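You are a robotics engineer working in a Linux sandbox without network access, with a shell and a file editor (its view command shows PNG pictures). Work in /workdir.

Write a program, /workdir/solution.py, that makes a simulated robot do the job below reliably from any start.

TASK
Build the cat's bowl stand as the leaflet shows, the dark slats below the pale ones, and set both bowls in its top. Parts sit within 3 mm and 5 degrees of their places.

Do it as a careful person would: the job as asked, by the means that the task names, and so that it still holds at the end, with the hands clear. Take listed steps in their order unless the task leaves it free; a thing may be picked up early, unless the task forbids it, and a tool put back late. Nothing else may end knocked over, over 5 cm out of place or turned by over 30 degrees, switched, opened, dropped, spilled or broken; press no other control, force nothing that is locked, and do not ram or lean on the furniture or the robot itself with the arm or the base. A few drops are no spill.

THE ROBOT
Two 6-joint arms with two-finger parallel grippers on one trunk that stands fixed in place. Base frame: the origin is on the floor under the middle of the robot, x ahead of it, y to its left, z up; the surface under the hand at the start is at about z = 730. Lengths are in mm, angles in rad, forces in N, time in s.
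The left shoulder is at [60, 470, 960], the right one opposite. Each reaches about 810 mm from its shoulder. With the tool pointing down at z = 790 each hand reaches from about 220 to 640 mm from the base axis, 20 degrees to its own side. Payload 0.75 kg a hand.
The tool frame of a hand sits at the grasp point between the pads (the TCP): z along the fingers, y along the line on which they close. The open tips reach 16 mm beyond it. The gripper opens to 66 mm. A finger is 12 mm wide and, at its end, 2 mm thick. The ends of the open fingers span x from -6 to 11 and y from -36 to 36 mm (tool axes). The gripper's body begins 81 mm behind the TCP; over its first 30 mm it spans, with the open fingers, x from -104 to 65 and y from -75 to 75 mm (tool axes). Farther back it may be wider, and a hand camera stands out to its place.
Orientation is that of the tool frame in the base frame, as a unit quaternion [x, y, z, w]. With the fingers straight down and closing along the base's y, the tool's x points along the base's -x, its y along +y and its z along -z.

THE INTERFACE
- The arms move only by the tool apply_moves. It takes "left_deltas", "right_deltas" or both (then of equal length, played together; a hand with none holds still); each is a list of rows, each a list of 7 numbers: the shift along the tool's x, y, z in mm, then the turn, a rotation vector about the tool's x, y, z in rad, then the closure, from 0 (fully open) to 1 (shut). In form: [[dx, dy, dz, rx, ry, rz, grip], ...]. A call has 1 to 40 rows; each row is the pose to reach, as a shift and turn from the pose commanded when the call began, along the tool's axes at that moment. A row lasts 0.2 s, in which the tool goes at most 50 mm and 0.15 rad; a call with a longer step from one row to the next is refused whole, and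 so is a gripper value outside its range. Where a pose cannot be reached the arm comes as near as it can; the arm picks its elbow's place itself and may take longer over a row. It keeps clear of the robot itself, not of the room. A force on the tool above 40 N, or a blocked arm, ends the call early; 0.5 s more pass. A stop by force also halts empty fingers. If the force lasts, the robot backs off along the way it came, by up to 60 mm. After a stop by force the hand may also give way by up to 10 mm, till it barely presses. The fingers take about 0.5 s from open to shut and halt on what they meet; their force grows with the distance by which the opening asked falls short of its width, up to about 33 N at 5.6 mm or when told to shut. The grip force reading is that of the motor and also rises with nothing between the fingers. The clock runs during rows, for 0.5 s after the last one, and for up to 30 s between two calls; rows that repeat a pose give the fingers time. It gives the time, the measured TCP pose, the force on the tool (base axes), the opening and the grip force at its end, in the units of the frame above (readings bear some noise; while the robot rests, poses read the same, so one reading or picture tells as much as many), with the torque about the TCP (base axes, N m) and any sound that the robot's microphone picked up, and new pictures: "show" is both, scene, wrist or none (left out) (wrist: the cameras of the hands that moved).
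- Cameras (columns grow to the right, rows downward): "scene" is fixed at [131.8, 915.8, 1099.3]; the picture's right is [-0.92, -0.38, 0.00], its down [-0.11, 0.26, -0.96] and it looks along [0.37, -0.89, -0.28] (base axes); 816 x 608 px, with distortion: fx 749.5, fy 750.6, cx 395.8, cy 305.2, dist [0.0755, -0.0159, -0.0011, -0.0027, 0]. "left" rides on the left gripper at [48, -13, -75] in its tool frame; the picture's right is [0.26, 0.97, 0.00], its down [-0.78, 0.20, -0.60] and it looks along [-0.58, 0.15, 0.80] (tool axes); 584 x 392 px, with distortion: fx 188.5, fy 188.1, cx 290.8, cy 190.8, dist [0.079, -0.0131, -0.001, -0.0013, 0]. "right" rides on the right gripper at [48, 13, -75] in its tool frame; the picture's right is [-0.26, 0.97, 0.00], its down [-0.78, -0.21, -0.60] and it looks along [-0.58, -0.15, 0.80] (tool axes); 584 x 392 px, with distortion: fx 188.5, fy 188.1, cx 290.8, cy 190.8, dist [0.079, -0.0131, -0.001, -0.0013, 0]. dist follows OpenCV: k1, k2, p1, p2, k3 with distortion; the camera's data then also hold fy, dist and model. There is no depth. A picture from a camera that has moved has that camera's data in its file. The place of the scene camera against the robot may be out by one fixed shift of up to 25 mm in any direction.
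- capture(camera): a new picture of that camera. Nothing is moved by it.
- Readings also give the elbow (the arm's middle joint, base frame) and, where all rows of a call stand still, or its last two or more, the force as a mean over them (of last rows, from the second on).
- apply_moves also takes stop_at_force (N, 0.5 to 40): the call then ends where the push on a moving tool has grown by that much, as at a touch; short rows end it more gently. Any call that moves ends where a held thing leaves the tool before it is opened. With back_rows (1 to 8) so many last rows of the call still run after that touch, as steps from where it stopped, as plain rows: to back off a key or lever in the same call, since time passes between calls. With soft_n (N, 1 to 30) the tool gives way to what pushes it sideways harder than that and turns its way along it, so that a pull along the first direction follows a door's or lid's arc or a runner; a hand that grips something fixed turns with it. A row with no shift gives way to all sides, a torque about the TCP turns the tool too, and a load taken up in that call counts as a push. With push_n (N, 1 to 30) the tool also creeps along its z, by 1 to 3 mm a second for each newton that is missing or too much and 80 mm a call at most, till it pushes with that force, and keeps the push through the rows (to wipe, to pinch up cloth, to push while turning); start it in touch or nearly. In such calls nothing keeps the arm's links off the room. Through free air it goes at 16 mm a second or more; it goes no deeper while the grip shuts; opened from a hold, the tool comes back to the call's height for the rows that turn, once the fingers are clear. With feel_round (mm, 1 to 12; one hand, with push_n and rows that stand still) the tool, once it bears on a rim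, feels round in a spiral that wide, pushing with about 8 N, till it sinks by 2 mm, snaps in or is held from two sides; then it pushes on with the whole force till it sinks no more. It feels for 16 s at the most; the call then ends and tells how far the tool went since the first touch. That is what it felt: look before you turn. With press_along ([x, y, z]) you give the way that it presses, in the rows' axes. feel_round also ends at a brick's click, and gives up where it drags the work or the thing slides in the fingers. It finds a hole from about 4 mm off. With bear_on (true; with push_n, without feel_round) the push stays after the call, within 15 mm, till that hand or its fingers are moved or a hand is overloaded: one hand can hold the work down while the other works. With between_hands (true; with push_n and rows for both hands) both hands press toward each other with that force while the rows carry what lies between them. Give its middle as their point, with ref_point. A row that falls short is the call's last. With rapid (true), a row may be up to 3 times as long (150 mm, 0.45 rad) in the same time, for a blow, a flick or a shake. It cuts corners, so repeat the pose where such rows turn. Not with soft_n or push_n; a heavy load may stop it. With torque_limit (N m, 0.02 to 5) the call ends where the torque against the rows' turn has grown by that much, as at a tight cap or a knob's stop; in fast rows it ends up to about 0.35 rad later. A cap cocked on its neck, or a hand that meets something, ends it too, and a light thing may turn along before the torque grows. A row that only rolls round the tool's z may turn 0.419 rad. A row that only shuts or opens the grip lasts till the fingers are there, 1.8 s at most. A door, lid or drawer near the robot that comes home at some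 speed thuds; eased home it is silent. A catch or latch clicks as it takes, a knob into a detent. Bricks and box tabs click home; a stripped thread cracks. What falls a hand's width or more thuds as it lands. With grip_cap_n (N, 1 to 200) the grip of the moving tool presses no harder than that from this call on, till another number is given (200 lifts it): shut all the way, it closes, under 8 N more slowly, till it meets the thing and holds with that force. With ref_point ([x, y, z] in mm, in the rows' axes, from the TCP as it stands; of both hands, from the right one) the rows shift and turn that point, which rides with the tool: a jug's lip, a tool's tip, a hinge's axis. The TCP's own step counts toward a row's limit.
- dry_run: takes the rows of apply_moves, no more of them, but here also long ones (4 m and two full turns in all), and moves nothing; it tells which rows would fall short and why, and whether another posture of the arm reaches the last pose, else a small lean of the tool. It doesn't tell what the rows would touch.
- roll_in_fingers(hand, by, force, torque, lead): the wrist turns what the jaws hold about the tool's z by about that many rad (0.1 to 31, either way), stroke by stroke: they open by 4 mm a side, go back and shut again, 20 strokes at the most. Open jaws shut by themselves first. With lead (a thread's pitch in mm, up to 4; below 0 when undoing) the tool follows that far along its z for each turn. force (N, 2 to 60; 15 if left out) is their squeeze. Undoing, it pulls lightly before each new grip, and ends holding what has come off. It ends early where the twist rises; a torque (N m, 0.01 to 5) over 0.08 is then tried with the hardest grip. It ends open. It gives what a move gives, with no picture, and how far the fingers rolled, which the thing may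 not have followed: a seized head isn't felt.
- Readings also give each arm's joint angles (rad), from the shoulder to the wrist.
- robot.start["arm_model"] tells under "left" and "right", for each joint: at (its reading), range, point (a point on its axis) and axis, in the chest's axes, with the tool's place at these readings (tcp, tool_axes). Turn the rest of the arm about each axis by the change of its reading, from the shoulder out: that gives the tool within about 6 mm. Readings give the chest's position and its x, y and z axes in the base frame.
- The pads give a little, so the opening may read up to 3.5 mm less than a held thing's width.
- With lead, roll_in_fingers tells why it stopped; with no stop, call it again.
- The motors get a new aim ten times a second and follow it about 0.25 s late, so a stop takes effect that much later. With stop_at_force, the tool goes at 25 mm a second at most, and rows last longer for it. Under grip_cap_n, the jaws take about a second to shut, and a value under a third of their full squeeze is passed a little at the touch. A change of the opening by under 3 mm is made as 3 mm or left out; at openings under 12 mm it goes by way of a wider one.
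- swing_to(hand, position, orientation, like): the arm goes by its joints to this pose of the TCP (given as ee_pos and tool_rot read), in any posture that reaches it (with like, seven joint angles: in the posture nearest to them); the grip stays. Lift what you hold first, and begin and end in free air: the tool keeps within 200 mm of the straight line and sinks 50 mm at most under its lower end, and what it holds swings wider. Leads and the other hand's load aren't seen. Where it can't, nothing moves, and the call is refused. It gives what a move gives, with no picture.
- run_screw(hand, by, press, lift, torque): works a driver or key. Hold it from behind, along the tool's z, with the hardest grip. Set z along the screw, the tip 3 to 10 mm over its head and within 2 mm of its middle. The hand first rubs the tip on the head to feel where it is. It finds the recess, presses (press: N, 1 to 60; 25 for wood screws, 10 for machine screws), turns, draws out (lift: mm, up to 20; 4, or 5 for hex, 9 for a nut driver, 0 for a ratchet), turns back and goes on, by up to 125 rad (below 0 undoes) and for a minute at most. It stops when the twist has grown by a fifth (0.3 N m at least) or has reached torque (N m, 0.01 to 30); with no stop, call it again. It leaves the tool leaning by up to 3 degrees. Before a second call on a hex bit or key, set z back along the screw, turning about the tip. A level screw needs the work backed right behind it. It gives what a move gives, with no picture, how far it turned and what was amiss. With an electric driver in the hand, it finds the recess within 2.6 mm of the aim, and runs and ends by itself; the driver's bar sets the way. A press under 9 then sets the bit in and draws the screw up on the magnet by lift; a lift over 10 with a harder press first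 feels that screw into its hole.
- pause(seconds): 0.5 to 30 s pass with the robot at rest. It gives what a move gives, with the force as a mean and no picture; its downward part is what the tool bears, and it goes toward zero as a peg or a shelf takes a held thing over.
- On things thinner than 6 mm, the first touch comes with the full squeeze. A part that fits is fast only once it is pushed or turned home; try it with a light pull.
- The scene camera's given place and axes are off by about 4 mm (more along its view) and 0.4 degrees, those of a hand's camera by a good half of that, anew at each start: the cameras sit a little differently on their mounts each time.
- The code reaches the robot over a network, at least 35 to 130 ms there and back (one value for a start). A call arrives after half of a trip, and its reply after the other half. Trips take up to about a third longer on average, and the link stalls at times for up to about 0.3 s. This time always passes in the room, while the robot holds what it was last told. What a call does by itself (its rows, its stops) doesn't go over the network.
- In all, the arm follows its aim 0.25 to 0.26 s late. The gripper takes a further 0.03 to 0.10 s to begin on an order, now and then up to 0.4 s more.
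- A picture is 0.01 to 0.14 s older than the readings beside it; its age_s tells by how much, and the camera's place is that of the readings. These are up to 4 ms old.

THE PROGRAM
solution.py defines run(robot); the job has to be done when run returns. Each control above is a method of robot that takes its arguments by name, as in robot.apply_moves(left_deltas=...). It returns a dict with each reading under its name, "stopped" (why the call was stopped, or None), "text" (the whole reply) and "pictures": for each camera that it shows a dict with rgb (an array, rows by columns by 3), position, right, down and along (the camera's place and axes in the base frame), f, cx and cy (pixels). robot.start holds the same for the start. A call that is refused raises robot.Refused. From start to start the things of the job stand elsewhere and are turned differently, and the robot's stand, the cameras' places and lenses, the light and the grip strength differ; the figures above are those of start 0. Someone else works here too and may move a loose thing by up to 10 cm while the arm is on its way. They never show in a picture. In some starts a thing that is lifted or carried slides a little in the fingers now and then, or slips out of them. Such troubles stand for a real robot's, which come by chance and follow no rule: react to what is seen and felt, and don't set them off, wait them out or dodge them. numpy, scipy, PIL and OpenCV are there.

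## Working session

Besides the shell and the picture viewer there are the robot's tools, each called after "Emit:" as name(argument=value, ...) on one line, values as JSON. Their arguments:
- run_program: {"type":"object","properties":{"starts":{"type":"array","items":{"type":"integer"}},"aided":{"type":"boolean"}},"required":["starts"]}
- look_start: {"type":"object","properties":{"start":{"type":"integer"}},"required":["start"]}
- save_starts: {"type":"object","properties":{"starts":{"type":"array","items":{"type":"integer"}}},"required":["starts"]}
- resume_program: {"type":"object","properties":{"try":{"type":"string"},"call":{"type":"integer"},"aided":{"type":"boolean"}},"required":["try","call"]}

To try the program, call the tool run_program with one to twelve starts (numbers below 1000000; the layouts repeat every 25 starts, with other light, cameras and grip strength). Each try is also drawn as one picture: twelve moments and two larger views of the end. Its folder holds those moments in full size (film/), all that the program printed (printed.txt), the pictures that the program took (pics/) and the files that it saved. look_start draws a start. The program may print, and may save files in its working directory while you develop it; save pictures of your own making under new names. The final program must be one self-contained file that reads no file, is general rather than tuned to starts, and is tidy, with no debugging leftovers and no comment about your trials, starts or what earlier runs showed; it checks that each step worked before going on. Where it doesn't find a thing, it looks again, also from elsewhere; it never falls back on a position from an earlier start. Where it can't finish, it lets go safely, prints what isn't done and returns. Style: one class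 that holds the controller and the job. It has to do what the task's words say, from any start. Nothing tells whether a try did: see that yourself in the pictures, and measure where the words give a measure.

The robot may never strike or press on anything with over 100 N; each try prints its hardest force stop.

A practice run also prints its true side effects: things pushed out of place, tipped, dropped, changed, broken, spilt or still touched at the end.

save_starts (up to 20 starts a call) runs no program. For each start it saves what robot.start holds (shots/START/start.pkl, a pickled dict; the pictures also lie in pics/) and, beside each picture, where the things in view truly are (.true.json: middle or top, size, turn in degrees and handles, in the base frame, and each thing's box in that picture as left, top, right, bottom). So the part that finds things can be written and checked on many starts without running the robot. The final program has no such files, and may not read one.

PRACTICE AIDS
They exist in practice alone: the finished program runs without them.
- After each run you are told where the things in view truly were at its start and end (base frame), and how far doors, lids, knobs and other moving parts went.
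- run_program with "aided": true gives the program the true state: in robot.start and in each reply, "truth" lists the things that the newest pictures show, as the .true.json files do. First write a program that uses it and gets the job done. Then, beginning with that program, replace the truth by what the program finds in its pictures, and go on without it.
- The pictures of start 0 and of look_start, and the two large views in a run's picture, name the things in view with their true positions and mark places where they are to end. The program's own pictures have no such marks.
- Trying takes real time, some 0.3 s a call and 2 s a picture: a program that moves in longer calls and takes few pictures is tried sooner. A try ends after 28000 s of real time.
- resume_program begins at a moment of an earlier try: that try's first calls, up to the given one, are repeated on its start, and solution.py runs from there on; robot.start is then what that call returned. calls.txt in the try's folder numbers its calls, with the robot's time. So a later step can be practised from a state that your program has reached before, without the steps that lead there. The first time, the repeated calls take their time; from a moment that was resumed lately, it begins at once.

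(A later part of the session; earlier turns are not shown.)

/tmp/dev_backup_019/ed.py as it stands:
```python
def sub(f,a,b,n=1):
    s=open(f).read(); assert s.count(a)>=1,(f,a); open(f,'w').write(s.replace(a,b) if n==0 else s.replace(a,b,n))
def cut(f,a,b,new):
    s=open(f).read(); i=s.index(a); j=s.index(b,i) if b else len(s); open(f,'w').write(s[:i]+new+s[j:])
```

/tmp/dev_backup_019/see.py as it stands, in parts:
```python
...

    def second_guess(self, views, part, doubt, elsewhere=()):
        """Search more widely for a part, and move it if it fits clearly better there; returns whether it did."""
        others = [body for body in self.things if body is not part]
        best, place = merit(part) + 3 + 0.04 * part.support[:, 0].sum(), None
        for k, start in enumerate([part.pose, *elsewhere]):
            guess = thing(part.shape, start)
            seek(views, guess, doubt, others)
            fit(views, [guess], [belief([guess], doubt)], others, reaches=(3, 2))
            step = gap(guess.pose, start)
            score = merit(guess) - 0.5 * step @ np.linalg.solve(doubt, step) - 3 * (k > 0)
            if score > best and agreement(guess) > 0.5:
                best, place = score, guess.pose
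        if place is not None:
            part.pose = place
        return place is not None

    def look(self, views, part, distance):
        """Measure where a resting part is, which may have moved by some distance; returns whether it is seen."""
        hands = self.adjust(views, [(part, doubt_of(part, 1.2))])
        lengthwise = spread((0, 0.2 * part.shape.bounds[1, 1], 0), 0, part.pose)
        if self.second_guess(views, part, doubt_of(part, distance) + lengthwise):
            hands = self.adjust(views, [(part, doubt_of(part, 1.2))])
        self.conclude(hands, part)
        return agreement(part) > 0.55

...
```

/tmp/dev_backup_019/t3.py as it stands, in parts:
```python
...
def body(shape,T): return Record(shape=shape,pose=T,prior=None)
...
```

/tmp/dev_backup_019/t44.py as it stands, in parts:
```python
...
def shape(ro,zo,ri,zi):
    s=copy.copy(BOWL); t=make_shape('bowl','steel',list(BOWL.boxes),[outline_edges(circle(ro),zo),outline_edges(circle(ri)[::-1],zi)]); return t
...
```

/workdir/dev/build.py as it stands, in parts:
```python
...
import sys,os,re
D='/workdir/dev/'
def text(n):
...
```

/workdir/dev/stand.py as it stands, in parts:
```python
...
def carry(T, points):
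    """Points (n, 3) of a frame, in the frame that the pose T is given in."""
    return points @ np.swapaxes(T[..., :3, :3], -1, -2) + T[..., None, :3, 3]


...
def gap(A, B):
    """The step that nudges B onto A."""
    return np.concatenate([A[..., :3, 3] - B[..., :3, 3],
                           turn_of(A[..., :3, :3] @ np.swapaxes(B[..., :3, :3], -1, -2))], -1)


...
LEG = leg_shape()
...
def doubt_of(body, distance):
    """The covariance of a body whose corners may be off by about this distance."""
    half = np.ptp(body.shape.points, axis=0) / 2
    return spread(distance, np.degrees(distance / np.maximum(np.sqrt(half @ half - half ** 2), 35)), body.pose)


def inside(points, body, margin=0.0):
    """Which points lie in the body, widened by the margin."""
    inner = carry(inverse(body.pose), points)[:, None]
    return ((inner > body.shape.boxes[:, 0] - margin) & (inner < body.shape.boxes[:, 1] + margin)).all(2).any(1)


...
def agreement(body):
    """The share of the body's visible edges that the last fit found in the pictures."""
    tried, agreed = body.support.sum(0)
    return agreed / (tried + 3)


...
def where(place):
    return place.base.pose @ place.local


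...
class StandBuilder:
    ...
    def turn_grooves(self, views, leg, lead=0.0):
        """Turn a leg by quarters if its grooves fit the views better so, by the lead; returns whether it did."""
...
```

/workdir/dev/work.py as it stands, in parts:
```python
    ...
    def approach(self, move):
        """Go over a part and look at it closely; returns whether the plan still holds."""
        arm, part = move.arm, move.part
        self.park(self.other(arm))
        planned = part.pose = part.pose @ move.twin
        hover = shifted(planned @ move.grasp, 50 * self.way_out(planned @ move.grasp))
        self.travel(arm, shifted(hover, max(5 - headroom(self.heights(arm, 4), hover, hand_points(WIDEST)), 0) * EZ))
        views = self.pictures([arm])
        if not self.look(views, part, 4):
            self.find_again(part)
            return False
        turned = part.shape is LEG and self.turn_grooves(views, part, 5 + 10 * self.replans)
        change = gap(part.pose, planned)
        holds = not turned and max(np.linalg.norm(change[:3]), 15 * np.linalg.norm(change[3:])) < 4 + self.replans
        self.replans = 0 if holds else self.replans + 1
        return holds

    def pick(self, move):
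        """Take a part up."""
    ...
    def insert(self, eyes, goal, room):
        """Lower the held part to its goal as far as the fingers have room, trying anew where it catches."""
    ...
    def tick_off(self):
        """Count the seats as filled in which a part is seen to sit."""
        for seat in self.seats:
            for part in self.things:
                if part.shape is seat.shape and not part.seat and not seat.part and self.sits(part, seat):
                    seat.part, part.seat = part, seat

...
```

```bash
cd /workdir/dev; export OMP_NUM_THREADS=1 OPENBLAS_NUM_THREADS=1; cat > /tmp/e4.py <<'EOF'
import sys; sys.path.insert(0,'/workdir/dev')
from ed import *
sub('see.py','''    def second_guess(self''','''    def pierces(self, slab):
        """Whether a slat or panel would reach into the wood of what is built."""
        points = carry(slab.pose, slab.shape.points)
        return slab.shape.edge_grasps is not None and \\
            any(inside(points, body, -2.5).any() for body in self.things if body.seat or body is self.plinth)

    def second_guess(self''')
sub('see.py',"            if score > best and agreement(guess) > 0.5:","            if score > best and agreement(guess) > 0.5 and not self.pierces(guess):")
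sub('see.py','''        if self.second_guess(views, part, doubt_of(part, distance) + lengthwise):
''','''        if self.second_guess(views, part, doubt_of(part, distance) + lengthwise, self.seats_near(part)):
''')
sub('see.py','''    def look(self''','''    def seats_near(self, part):
        """The poses of the empty seats that a part may be in."""
        places = [where(seat) for seat in self.seats if seat.shape is part.shape and not seat.part]
        return [place for place in places if np.linalg.norm(gap(place, part.pose)[:2]) < 35]

    def look(self''')
sub('work.py','''        turned = part.shape is LEG and self.turn_grooves(views, part, 5 + 10 * self.replans)
        change = gap(part.pose, planned)
        holds = not turned and max(np.linalg.norm(change[:3]), 15 * np.linalg.norm(change[3:])) < 4 + self.replans
        self.replans = 0 if holds else self.replans + 1
        return holds
''','''        turned = part.shape is LEG and self.turn_grooves(views, part, 5 + 10 * self.replans)
        change = gap(part.pose, planned)
        holds = not turned and max(np.linalg.norm(change[:3]), 15 * np.linalg.norm(change[3:])) < 4 + self.replans
        self.replans = 0 if holds else self.replans + 1
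        self.tick_off()
        return holds and not part.seat
''')
EOF
python /tmp/e4.py; grep -n "def sits" -B10 -A5 work.py; grep -n "edge_grasps" *.py | grep -v "^stand\|^t[0-9]"
```

```text
398-        self.set_grip(arm, WIDEST)
399-
400-    def tick_off(self):
401-        """Count the seats as filled in which a part is seen to sit."""
402-        for seat in self.seats:
403-            for part in self.things:
404-                if part.shape is seat.shape and not part.seat and not seat.part and self.sits(part, seat):
405-                    seat.part, part.seat = part, seat
406-
407-    @staticmethod
408:    def sits(part, place):
409-        align(part, where(place))
410-        return (np.abs(misfit(part, place)) < (5, 5, 2.8)).all()
411-
412-    # ------------------------------------------------------------ the job
413-
plan.py:27:    shape.grasps, shape.width, shape.twins, shape.edge_grasps = grasps, width, np.array(twins), None
plan.py:46:DARK_SLAT.edge_grasps = PALE_SLAT.edge_grasps = edge_pinches(range(-115, 116, 23))
plan.py:47:PANEL.edge_grasps = edge_pinches((-32, 32))
see.py:154:        return slab.shape.edge_grasps is not None and \
work.py:75:        if not np.isfinite(best.cost) and shape.edge_grasps is not None:
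work.py:93:        grasps = (shape.twins[:, None] @ shape.edge_grasps).reshape(-1, 4, 4)
```

```bash
cd /workdir && wc -l dev/*.py dev/head.txt && cat /tmp/e4.py
```

```text
    75 dev/ba.py
    59 dev/bench.py
    14 dev/build.py
    33 dev/cache.py
    22 dev/dbg.py
    32 dev/drop.py
     4 dev/ed.py
    10 dev/endtruth.py
    22 dev/exp1.py
    19 dev/exp2.py
    35 dev/exp3.py
   171 dev/find.py
    22 dev/foreign.py
   121 dev/geo.py
   262 dev/job.py
    18 dev/lowstat.py
     6 dev/mksnap.py
    13 dev/mont.py
    13 dev/ovs.py
   123 dev/plan.py
    44 dev/rig.py
   233 dev/see.py
     5 dev/seg.py
     9 dev/sheet.py
    31 dev/slips.py
    16 dev/sm.py
    29 dev/snap.py
  2134 dev/stand.py
  1717 dev/stand013.py
    15 dev/t10.py
    21 dev/t11.py
    32 dev/t12.py
     6 dev/t13.py
    26 dev/t14.py
    10 dev/t15.py
    26 dev/t16.py
     6 dev/t17.py
    19 dev/t18.py
    16 dev/t19.py
    27 dev/t20.py
     8 dev/t21.py
    11 dev/t22.py
    17 dev/t23.py
     8 dev/t24.py
    21 dev/t25.py
     7 dev/t26.py
    17 dev/t27.py
    14 dev/t28.py
    44 dev/t29.py
    36 dev/t3.py
    12 dev/t30.py
     7 dev/t31.py
     6 dev/t32.py
    15 dev/t33.py
    15 dev/t34.py
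    12 dev/t35.py
    14 dev/t36.py
     6 dev/t37.py
    15 dev/t38.py
    31 dev/t39.py
    17 dev/t40.py
    20 dev/t41.py
    18 dev/t42.py
    22 dev/t43.py
    25 dev/t44.py
    22 dev/t45.py
    16 dev/t46.py
    11 dev/t47.py
    12 dev/t48.py
    20 dev/t49.py
    20 dev/t50.py
    21 dev/t51.py
    10 dev/t52.py
     7 dev/t53.py
     9 dev/t54.py
    11 dev/t55.py
    17 dev/t56.py
     7 dev/t57.py
     8 dev/t58.py
    46 dev/t6.py
    11 dev/t9.py
    12 dev/tr.py
   116 dev/tracer.py
   755 dev/vis.py
   469 dev/work.py
    11 dev/head.txt
  7525 total
import sys; sys.path.insert(0,'/workdir/dev')
from ed import *
sub('see.py','''    def second_guess(self''','''    def pierces(self, slab):
        """Whether a slat or panel would reach into the wood of what is built."""
        points = carry(slab.pose, slab.shape.points)
        return slab.shape.edge_grasps is not None and \\
            any(inside(points, body, -2.5).any() for body in self.things if body.seat or body is self.plinth)

    def second_guess(self''')
sub('see.py',"            if score > best and agreement(guess) > 0.5:","            if score > best and agreement(guess) > 0.5 and not self.pierces(guess):")
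sub('see.py','''        if self.second_guess(views, part, doubt_of(part, distance) + lengthwise):
''','''        if self.second_guess(views, part, doubt_of(part, distance) + lengthwise, self.seats_near(part)):
''')
sub('see.py','''    def look(self''','''    def seats_near(self, part):
        """The poses of the empty seats that a part may be in."""
        places = [where(seat) for seat in self.seats if seat.shape is part.shape and not seat.part]
        return [place for place in places if np.linalg.norm(gap(place, part.pose)[:2]) < 35]

    def look(self''')
sub('work.py','''        turned = part.shape is LEG and self.turn_grooves(views, part, 5 + 10 * self.replans)
        change = gap(part.pose, planned)
        holds = not turned and max(np.linalg.norm(change[:3]), 15 * np.linalg.norm(change[3:])) < 4 + self.replans
        self.replans = 0 if holds else self.replans + 1
        return holds
''','''        turned = part.shape is LEG and self.turn_grooves(views, part, 5 + 10 * self.replans)
        change = gap(part.pose, planned)
        holds = not turned and max(np.linalg.norm(change[:3]), 15 * np.linalg.norm(change[3:])) < 4 + self.replans
        self.replans = 0 if holds else self.replans + 1
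        self.tick_off()
        return holds and not part.seat
''')
```

```bash
cd /workdir/dev && cat see.py
```

```text
    # ------------------------------------------------------------ seeing

    def picture(self, name):
        picture = self.robot.capture(camera=name)['pictures'][name]
        arm = self.arms.get(name)
        if arm is None:
            view = make_view(picture, self.scene_pose)
        else:
            view = make_view(picture, self.true_tool(arm), self.true_mount(arm))
            view.q = arm.q
            mask_fingers(view, arm.opening)
            arm.lens = arm.lens or view
        view.arm, view.rgb = arm, view.rgb * self.balance[name]
        view.robot = [link for other in self.arms.values() if other is not arm for link in self.links(other)]
        return view

    def viewpoints(self, arm, target, distance, headings, leans):
        """Tool poses from which the hand's camera sees the target clear of the fingers."""
        tools = tool_at((0, 0, 0), np.reshape(headings, (-1, 1)), np.reshape(leans, (1, -1))).reshape(-1, 4, 4)
        spot = arm.mount[:3, 3] + distance * unit([-0.2, 0.05 * arm.side, 1])
        return shifted(tools, target - tools[:, :3, :3] @ spot)

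    def find_plinth(self, view):
        """The places where a fixed view may show the plinth, best first."""
        found, bench = [], ((280, 780), (-300, 420))
        for heights in PLINTH_HEIGHT + np.array([[-15], [0], [15]]):
            for place in sweep([view], PLINTH, heights, bench, attitudes(range(-90, 90, 3)), 2, 4, 3):
                body = thing(PLINTH, place)
                known = belief([body], spread(8, (0.3, 0.3, 2)))
                seek([view], body, known.doubt)
                fit([view], [body], [known])
                face = np.vstack([circle(radius, at, 12) for at in BOWL_HOLES for radius in (20, 40, 62)])
                grey = sample(view.rgb, pixels(view, carry(body.pose, np.insert(face, 2, 10, 1)))).mean(1)
                found.append((agreement(body) - np.mean(grey < 0.7 * np.percentile(grey, 80)), body.pose))
        return [pose([*place[:2, 3], PLINTH_HEIGHT - 10]) @ spin(EZ, turn_of(place)[2])
                for _, place in sorted(found, key=lambda item: -item[0])]

    def set_ground(self, floor):
        """The bare relief: the board, the robot's own trunk, and the leaflets that lean behind the plinth."""
        x, y = np.ogrid[:RELIEF_SIZE[0], :RELIEF_SIZE[1]]
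        behind, aside = (row[0] * (x + RELIEF_CORNER[0]) + row[1] * (y + RELIEF_CORNER[1]) + row[3]
                         for row in inverse(self.site)[:2])
        behind -= np.select([np.abs(aside) < 215, np.abs(aside) < 440], [106, 270], 180)
        self.ground = np.maximum(BOARD + 1.4 * behind, floor).astype(np.float32)
        self.ground[:120 - RELIEF_CORNER[0]] = 1300

    def scan(self, arm):
        """Pictures of this arm's side of the board, one by one; each round takes them from other places."""
        self.park(self.other(arm))
        twist, shift = 35 * np.sin(2.1 * self.rounds), 45 * np.sin(self.rounds * np.array([1.3, 2.7]))
        for x, y, heading, distance in SCAN:
            target = carry(self.site, np.array([[x + shift[0], arm.side * (y + shift[1]), 0]]))[0]
            tools = self.viewpoints(arm, target, distance, rad(arm.side * (heading + twist)), rad(np.arange(10, 50, 5)))
            tools = tools[self.reachable(arm, tools)]
            tools = tools[headroom(self.heights(arm, 12), tools, self.bulk(arm)) > 15]
            if len(tools):
                with suppress(Trouble):
                    self.travel(arm, tools[0])
                    yield self.picture(arm.name)
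        self.park(arm)

    @staticmethod
    def gauge_camera(arm, views):
        """Find the camera's place on the hand from the fingertips, which alone are dark in all its views."""
        view, tips = Record(**vars(views[0])), thing(fingertip_shape(arm.opening), pose())
        view.rgb, view.free = np.max([other.rgb for other in views], 0), np.ones_like(view.free)
        view.pose, view.robot = pose(), []
        fit([view], [tips], [belief([tips], spread(2.5, 0.01))], reaches=(8, 5, 3, 2))
        if agreement(tips) > 0.5:
            arm.mount = inverse(tips.pose) @ view.mount

    def locate(self, view):
        """Find from the plinth where a hand's view was taken, and learn from it; returns whether that worked."""
        known = self.expect([view])
        aim(view, [self.plinth], known.doubt)
        fit([view], [self.plinth], [known], reaches=(4, 2))
        tried, agreed = self.plinth.support[0]
        if agreed > 0.45 * tried + 12:
            self.learn(known)
            return True
        view.pose = known.poses[0]
        return False

    def even_colours(self, name, views):
        """Take a camera's colour cast out, by the plinth's pale wood."""
        gain = PALE_WOOD / np.maximum(face_colour(views, self.plinth), 100)
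        self.balance[name] = (gain / gain[1]).astype(np.float32)
        for view in views:
            view.rgb = view.rgb * self.balance[name]

    def calibrate(self, site):
        """Scan round the plinth that may be at this site, learning the arms' errors; returns the views if it is."""
        self.site = self.plinth.pose = site
        self.things, views = [self.plinth], []
        self.set_ground(BOARD + 110)
        for arm in self.arms.values():
            arm.errors, arm.doubt = np.zeros(len(ARM_ERRORS)), np.diag(ARM_ERRORS ** 2)
            own = list(self.scan(arm))
            self.gauge_camera(arm, own)
            if sum(self.locate(view) for view in own) < 3:
                return None
            self.even_colours(arm.name, own)
            views += own
        return views

    def pictures(self, arms, scene=True):
        return [self.picture(name) for name in [arm.name for arm in arms] + ['scene'] * scene]

    def adjust(self, views, doubts, ties=()):
        """Fit the views, and some bodies that are given with their doubts, to all else that is known.

        Returns what came out for the hands.
        """
        subjects = [body for body, _ in doubts]
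        held = [arm.held for arm in self.arms.values()]
        rest = [body for body in self.things if not among(body, subjects + held)]
        hands = [[view for view in views if view.arm is arm] for arm in self.arms.values()]
        hands = [self.expect(own) for own in hands if own]
        beliefs = [belief([view], spread(0.4, 0.03)) for view in views if not view.arm]
        beliefs += [belief([body], doubt) for body, doubt in doubts]
        if among(self.plinth, rest):
            frame = [self.plinth] + [body for body in rest if body.seat]
            for body in frame[1:]:
                body.pose = where(body.seat)
            slope = np.vstack([leverage(body.pose[:3, 3] - self.plinth.pose[:3, 3]) for body in frame])
            play = block_diag(spread(0.01, 0.001),
                              *[spread(1.2 if body.shape is BOWL else 0.3, 0.4) for body in frame[1:]])
            beliefs.append(belief(frame, slope @ spread((0.3, 0.3, 0.1), (0.03, 0.03, 0.08)) @ slope.T + play))
        others = [belief([body], doubt_of(body, 0.3 if body is self.rack else 1.5))
                  for body in rest if body is not self.plinth and not body.seat]
        fit(views, subjects + rest, hands + beliefs + others, ties=ties, reaches=(5, 3, 2))
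        for known in others:
            known.items[0].pose = known.poses[0]
        return hands

    def absent(self, body, needed):
        """Whether the last fit saw a body's place well, but not the body; a seated one may only be covered."""
        return body.support[:, 0].sum() > 80 and agreement(body) < needed and \
            not (body.seat and (self.missing() or not self.vacant(body, [body.seat])))

    def conclude(self, hands, part):
        """Learn from a fit about a part, and forget the other things that it showed to be gone."""
        gone = [body for body in self.things if body is not part and self.absent(body, 0.3)]
        for body in gone:
            self.forget(body)
        if among(self.plinth, gone):
            raise Trouble('the plinth has been moved')
        for known in hands:
            self.learn(known)

    def pierces(self, slab):
        """Whether a slat or panel would reach into the wood of what is built."""
        points = carry(slab.pose, slab.shape.points)
        return slab.shape.edge_grasps is not None and \
            any(inside(points, body, -2.5).any() for body in self.things if body.seat or body is self.plinth)

    def second_guess(self, views, part, doubt, elsewhere=()):
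        """Search more widely for a part, and move it if it fits clearly better there; returns whether it did."""
        others = [body for body in self.things if body is not part]
        best, place = merit(part) + 3 + 0.04 * part.support[:, 0].sum(), None
        for k, start in enumerate([part.pose, *elsewhere]):
            guess = thing(part.shape, start)
            seek(views, guess, doubt, others)
            fit(views, [guess], [belief([guess], doubt)], others, reaches=(3, 2))
            step = gap(guess.pose, start)
            score = merit(guess) - 0.5 * step @ np.linalg.solve(doubt, step) - 3 * (k > 0)
            if score > best and agreement(guess) > 0.5 and not self.pierces(guess):
                best, place = score, guess.pose
        if place is not None:
            part.pose = place
        return place is not None

    def seats_near(self, part):
        """The poses of the empty seats that a part may be in."""
        places = [where(seat) for seat in self.seats if seat.shape is part.shape and not seat.part]
        return [place for place in places if np.linalg.norm(gap(place, part.pose)[:2]) < 35]

    def look(self, views, part, distance):
        """Measure where a resting part is, which may have moved by some distance; returns whether it is seen."""
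        hands = self.adjust(views, [(part, doubt_of(part, 1.2))])
        lengthwise = spread((0, 0.2 * part.shape.bounds[1, 1], 0), 0, part.pose)
        if self.second_guess(views, part, doubt_of(part, distance) + lengthwise, self.seats_near(part)):
            hands = self.adjust(views, [(part, doubt_of(part, 1.2))])
        self.conclude(hands, part)
        return agreement(part) > 0.55

    def watch(self, views):
        """Measure where the part in the first view's hand is, in the fingers and against all else."""
        arm, part = views[0].arm, views[0].arm.held
        if arm.opening < 3:
            raise Trouble(f'the {part.shape.name} has slipped out')
        flat = not among(part.shape, (TOP, BOWL))
        play = spread((1, 0.5, 1), (0.8, 1.2, 0.6)) if flat else spread(1, 2)
        slide = spread((4, 0.5, 4), (0.8, 5, 0.8)) if flat else spread((3, 2, 3), (8, 5, 4))
        for last in (False, True):
            in_hand = squared(arm.in_hand) if flat else arm.in_hand
            lever = leverage(in_hand[:3, 3] - PINCH)
            part.pose = self.true_tool(arm) @ in_hand
            hands = self.adjust(views, [(part, spread(50, 50))], [(views[0], part, in_hand, lever @ play @ lever.T)])
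            tool = views[0].pose
            lever = np.kron(np.eye(2), tool[:3, :3]) @ lever
            slid = not last and self.second_guess(views, part, lever @ slide @ lever.T, slips(tool, in_hand))
            arm.in_hand = inverse(tool) @ part.pose
            if not slid:
                break
        self.conclude(hands, part)
        if agreement(part) < 0.3 or part.shape is TOP and abs(arm.in_hand[:3, 2] @ arm.grasp[2, :3]) < np.cos(rad(10)):
            raise Trouble(f'the {part.shape.name} is not held well')

    def examine(self, part):
        """Look at a resting part with each hand in turn; returns the views."""
        views = []
        for arm in self.arms.values():
            self.park(self.other(arm))
            end = carry(part.pose, np.outer([-0.6, 0.6], part.shape.bounds[1] * EY))
            for distance in (170, 260):
                if self.point_camera(arm, part, end[np.argmax(arm.side * end[:, 1])], distance):
                    views.append(self.picture(arm.name))
        return views + [self.picture('scene')]

    def point_camera(self, arm, body, target, distance):
        """Go where the hand's camera sees much of the body round the target; returns whether there is such a place."""
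        tools = self.viewpoints(arm, target, distance, rad(np.arange(0, 360, 20)), rad([0, 15, 30, 45]))
        tools = tools[self.reachable(arm, tools)]
        tools = tools[headroom(self.heights(arm, 30), tools, self.bulk(arm)) > 20]
        view, scores = Record(**vars(arm.lens)), []
        view.robot = self.links(self.other(arm))
        for view.pose in tools:
            points = carry(body.pose, edge_points(view, body, self.things).points)
            scores.append(np.sum(np.exp(-np.linalg.norm(points - target, axis=1) / 80)))
        if scores:
            self.travel(arm, tools[np.argmax(scores)])
        return bool(scores)
```

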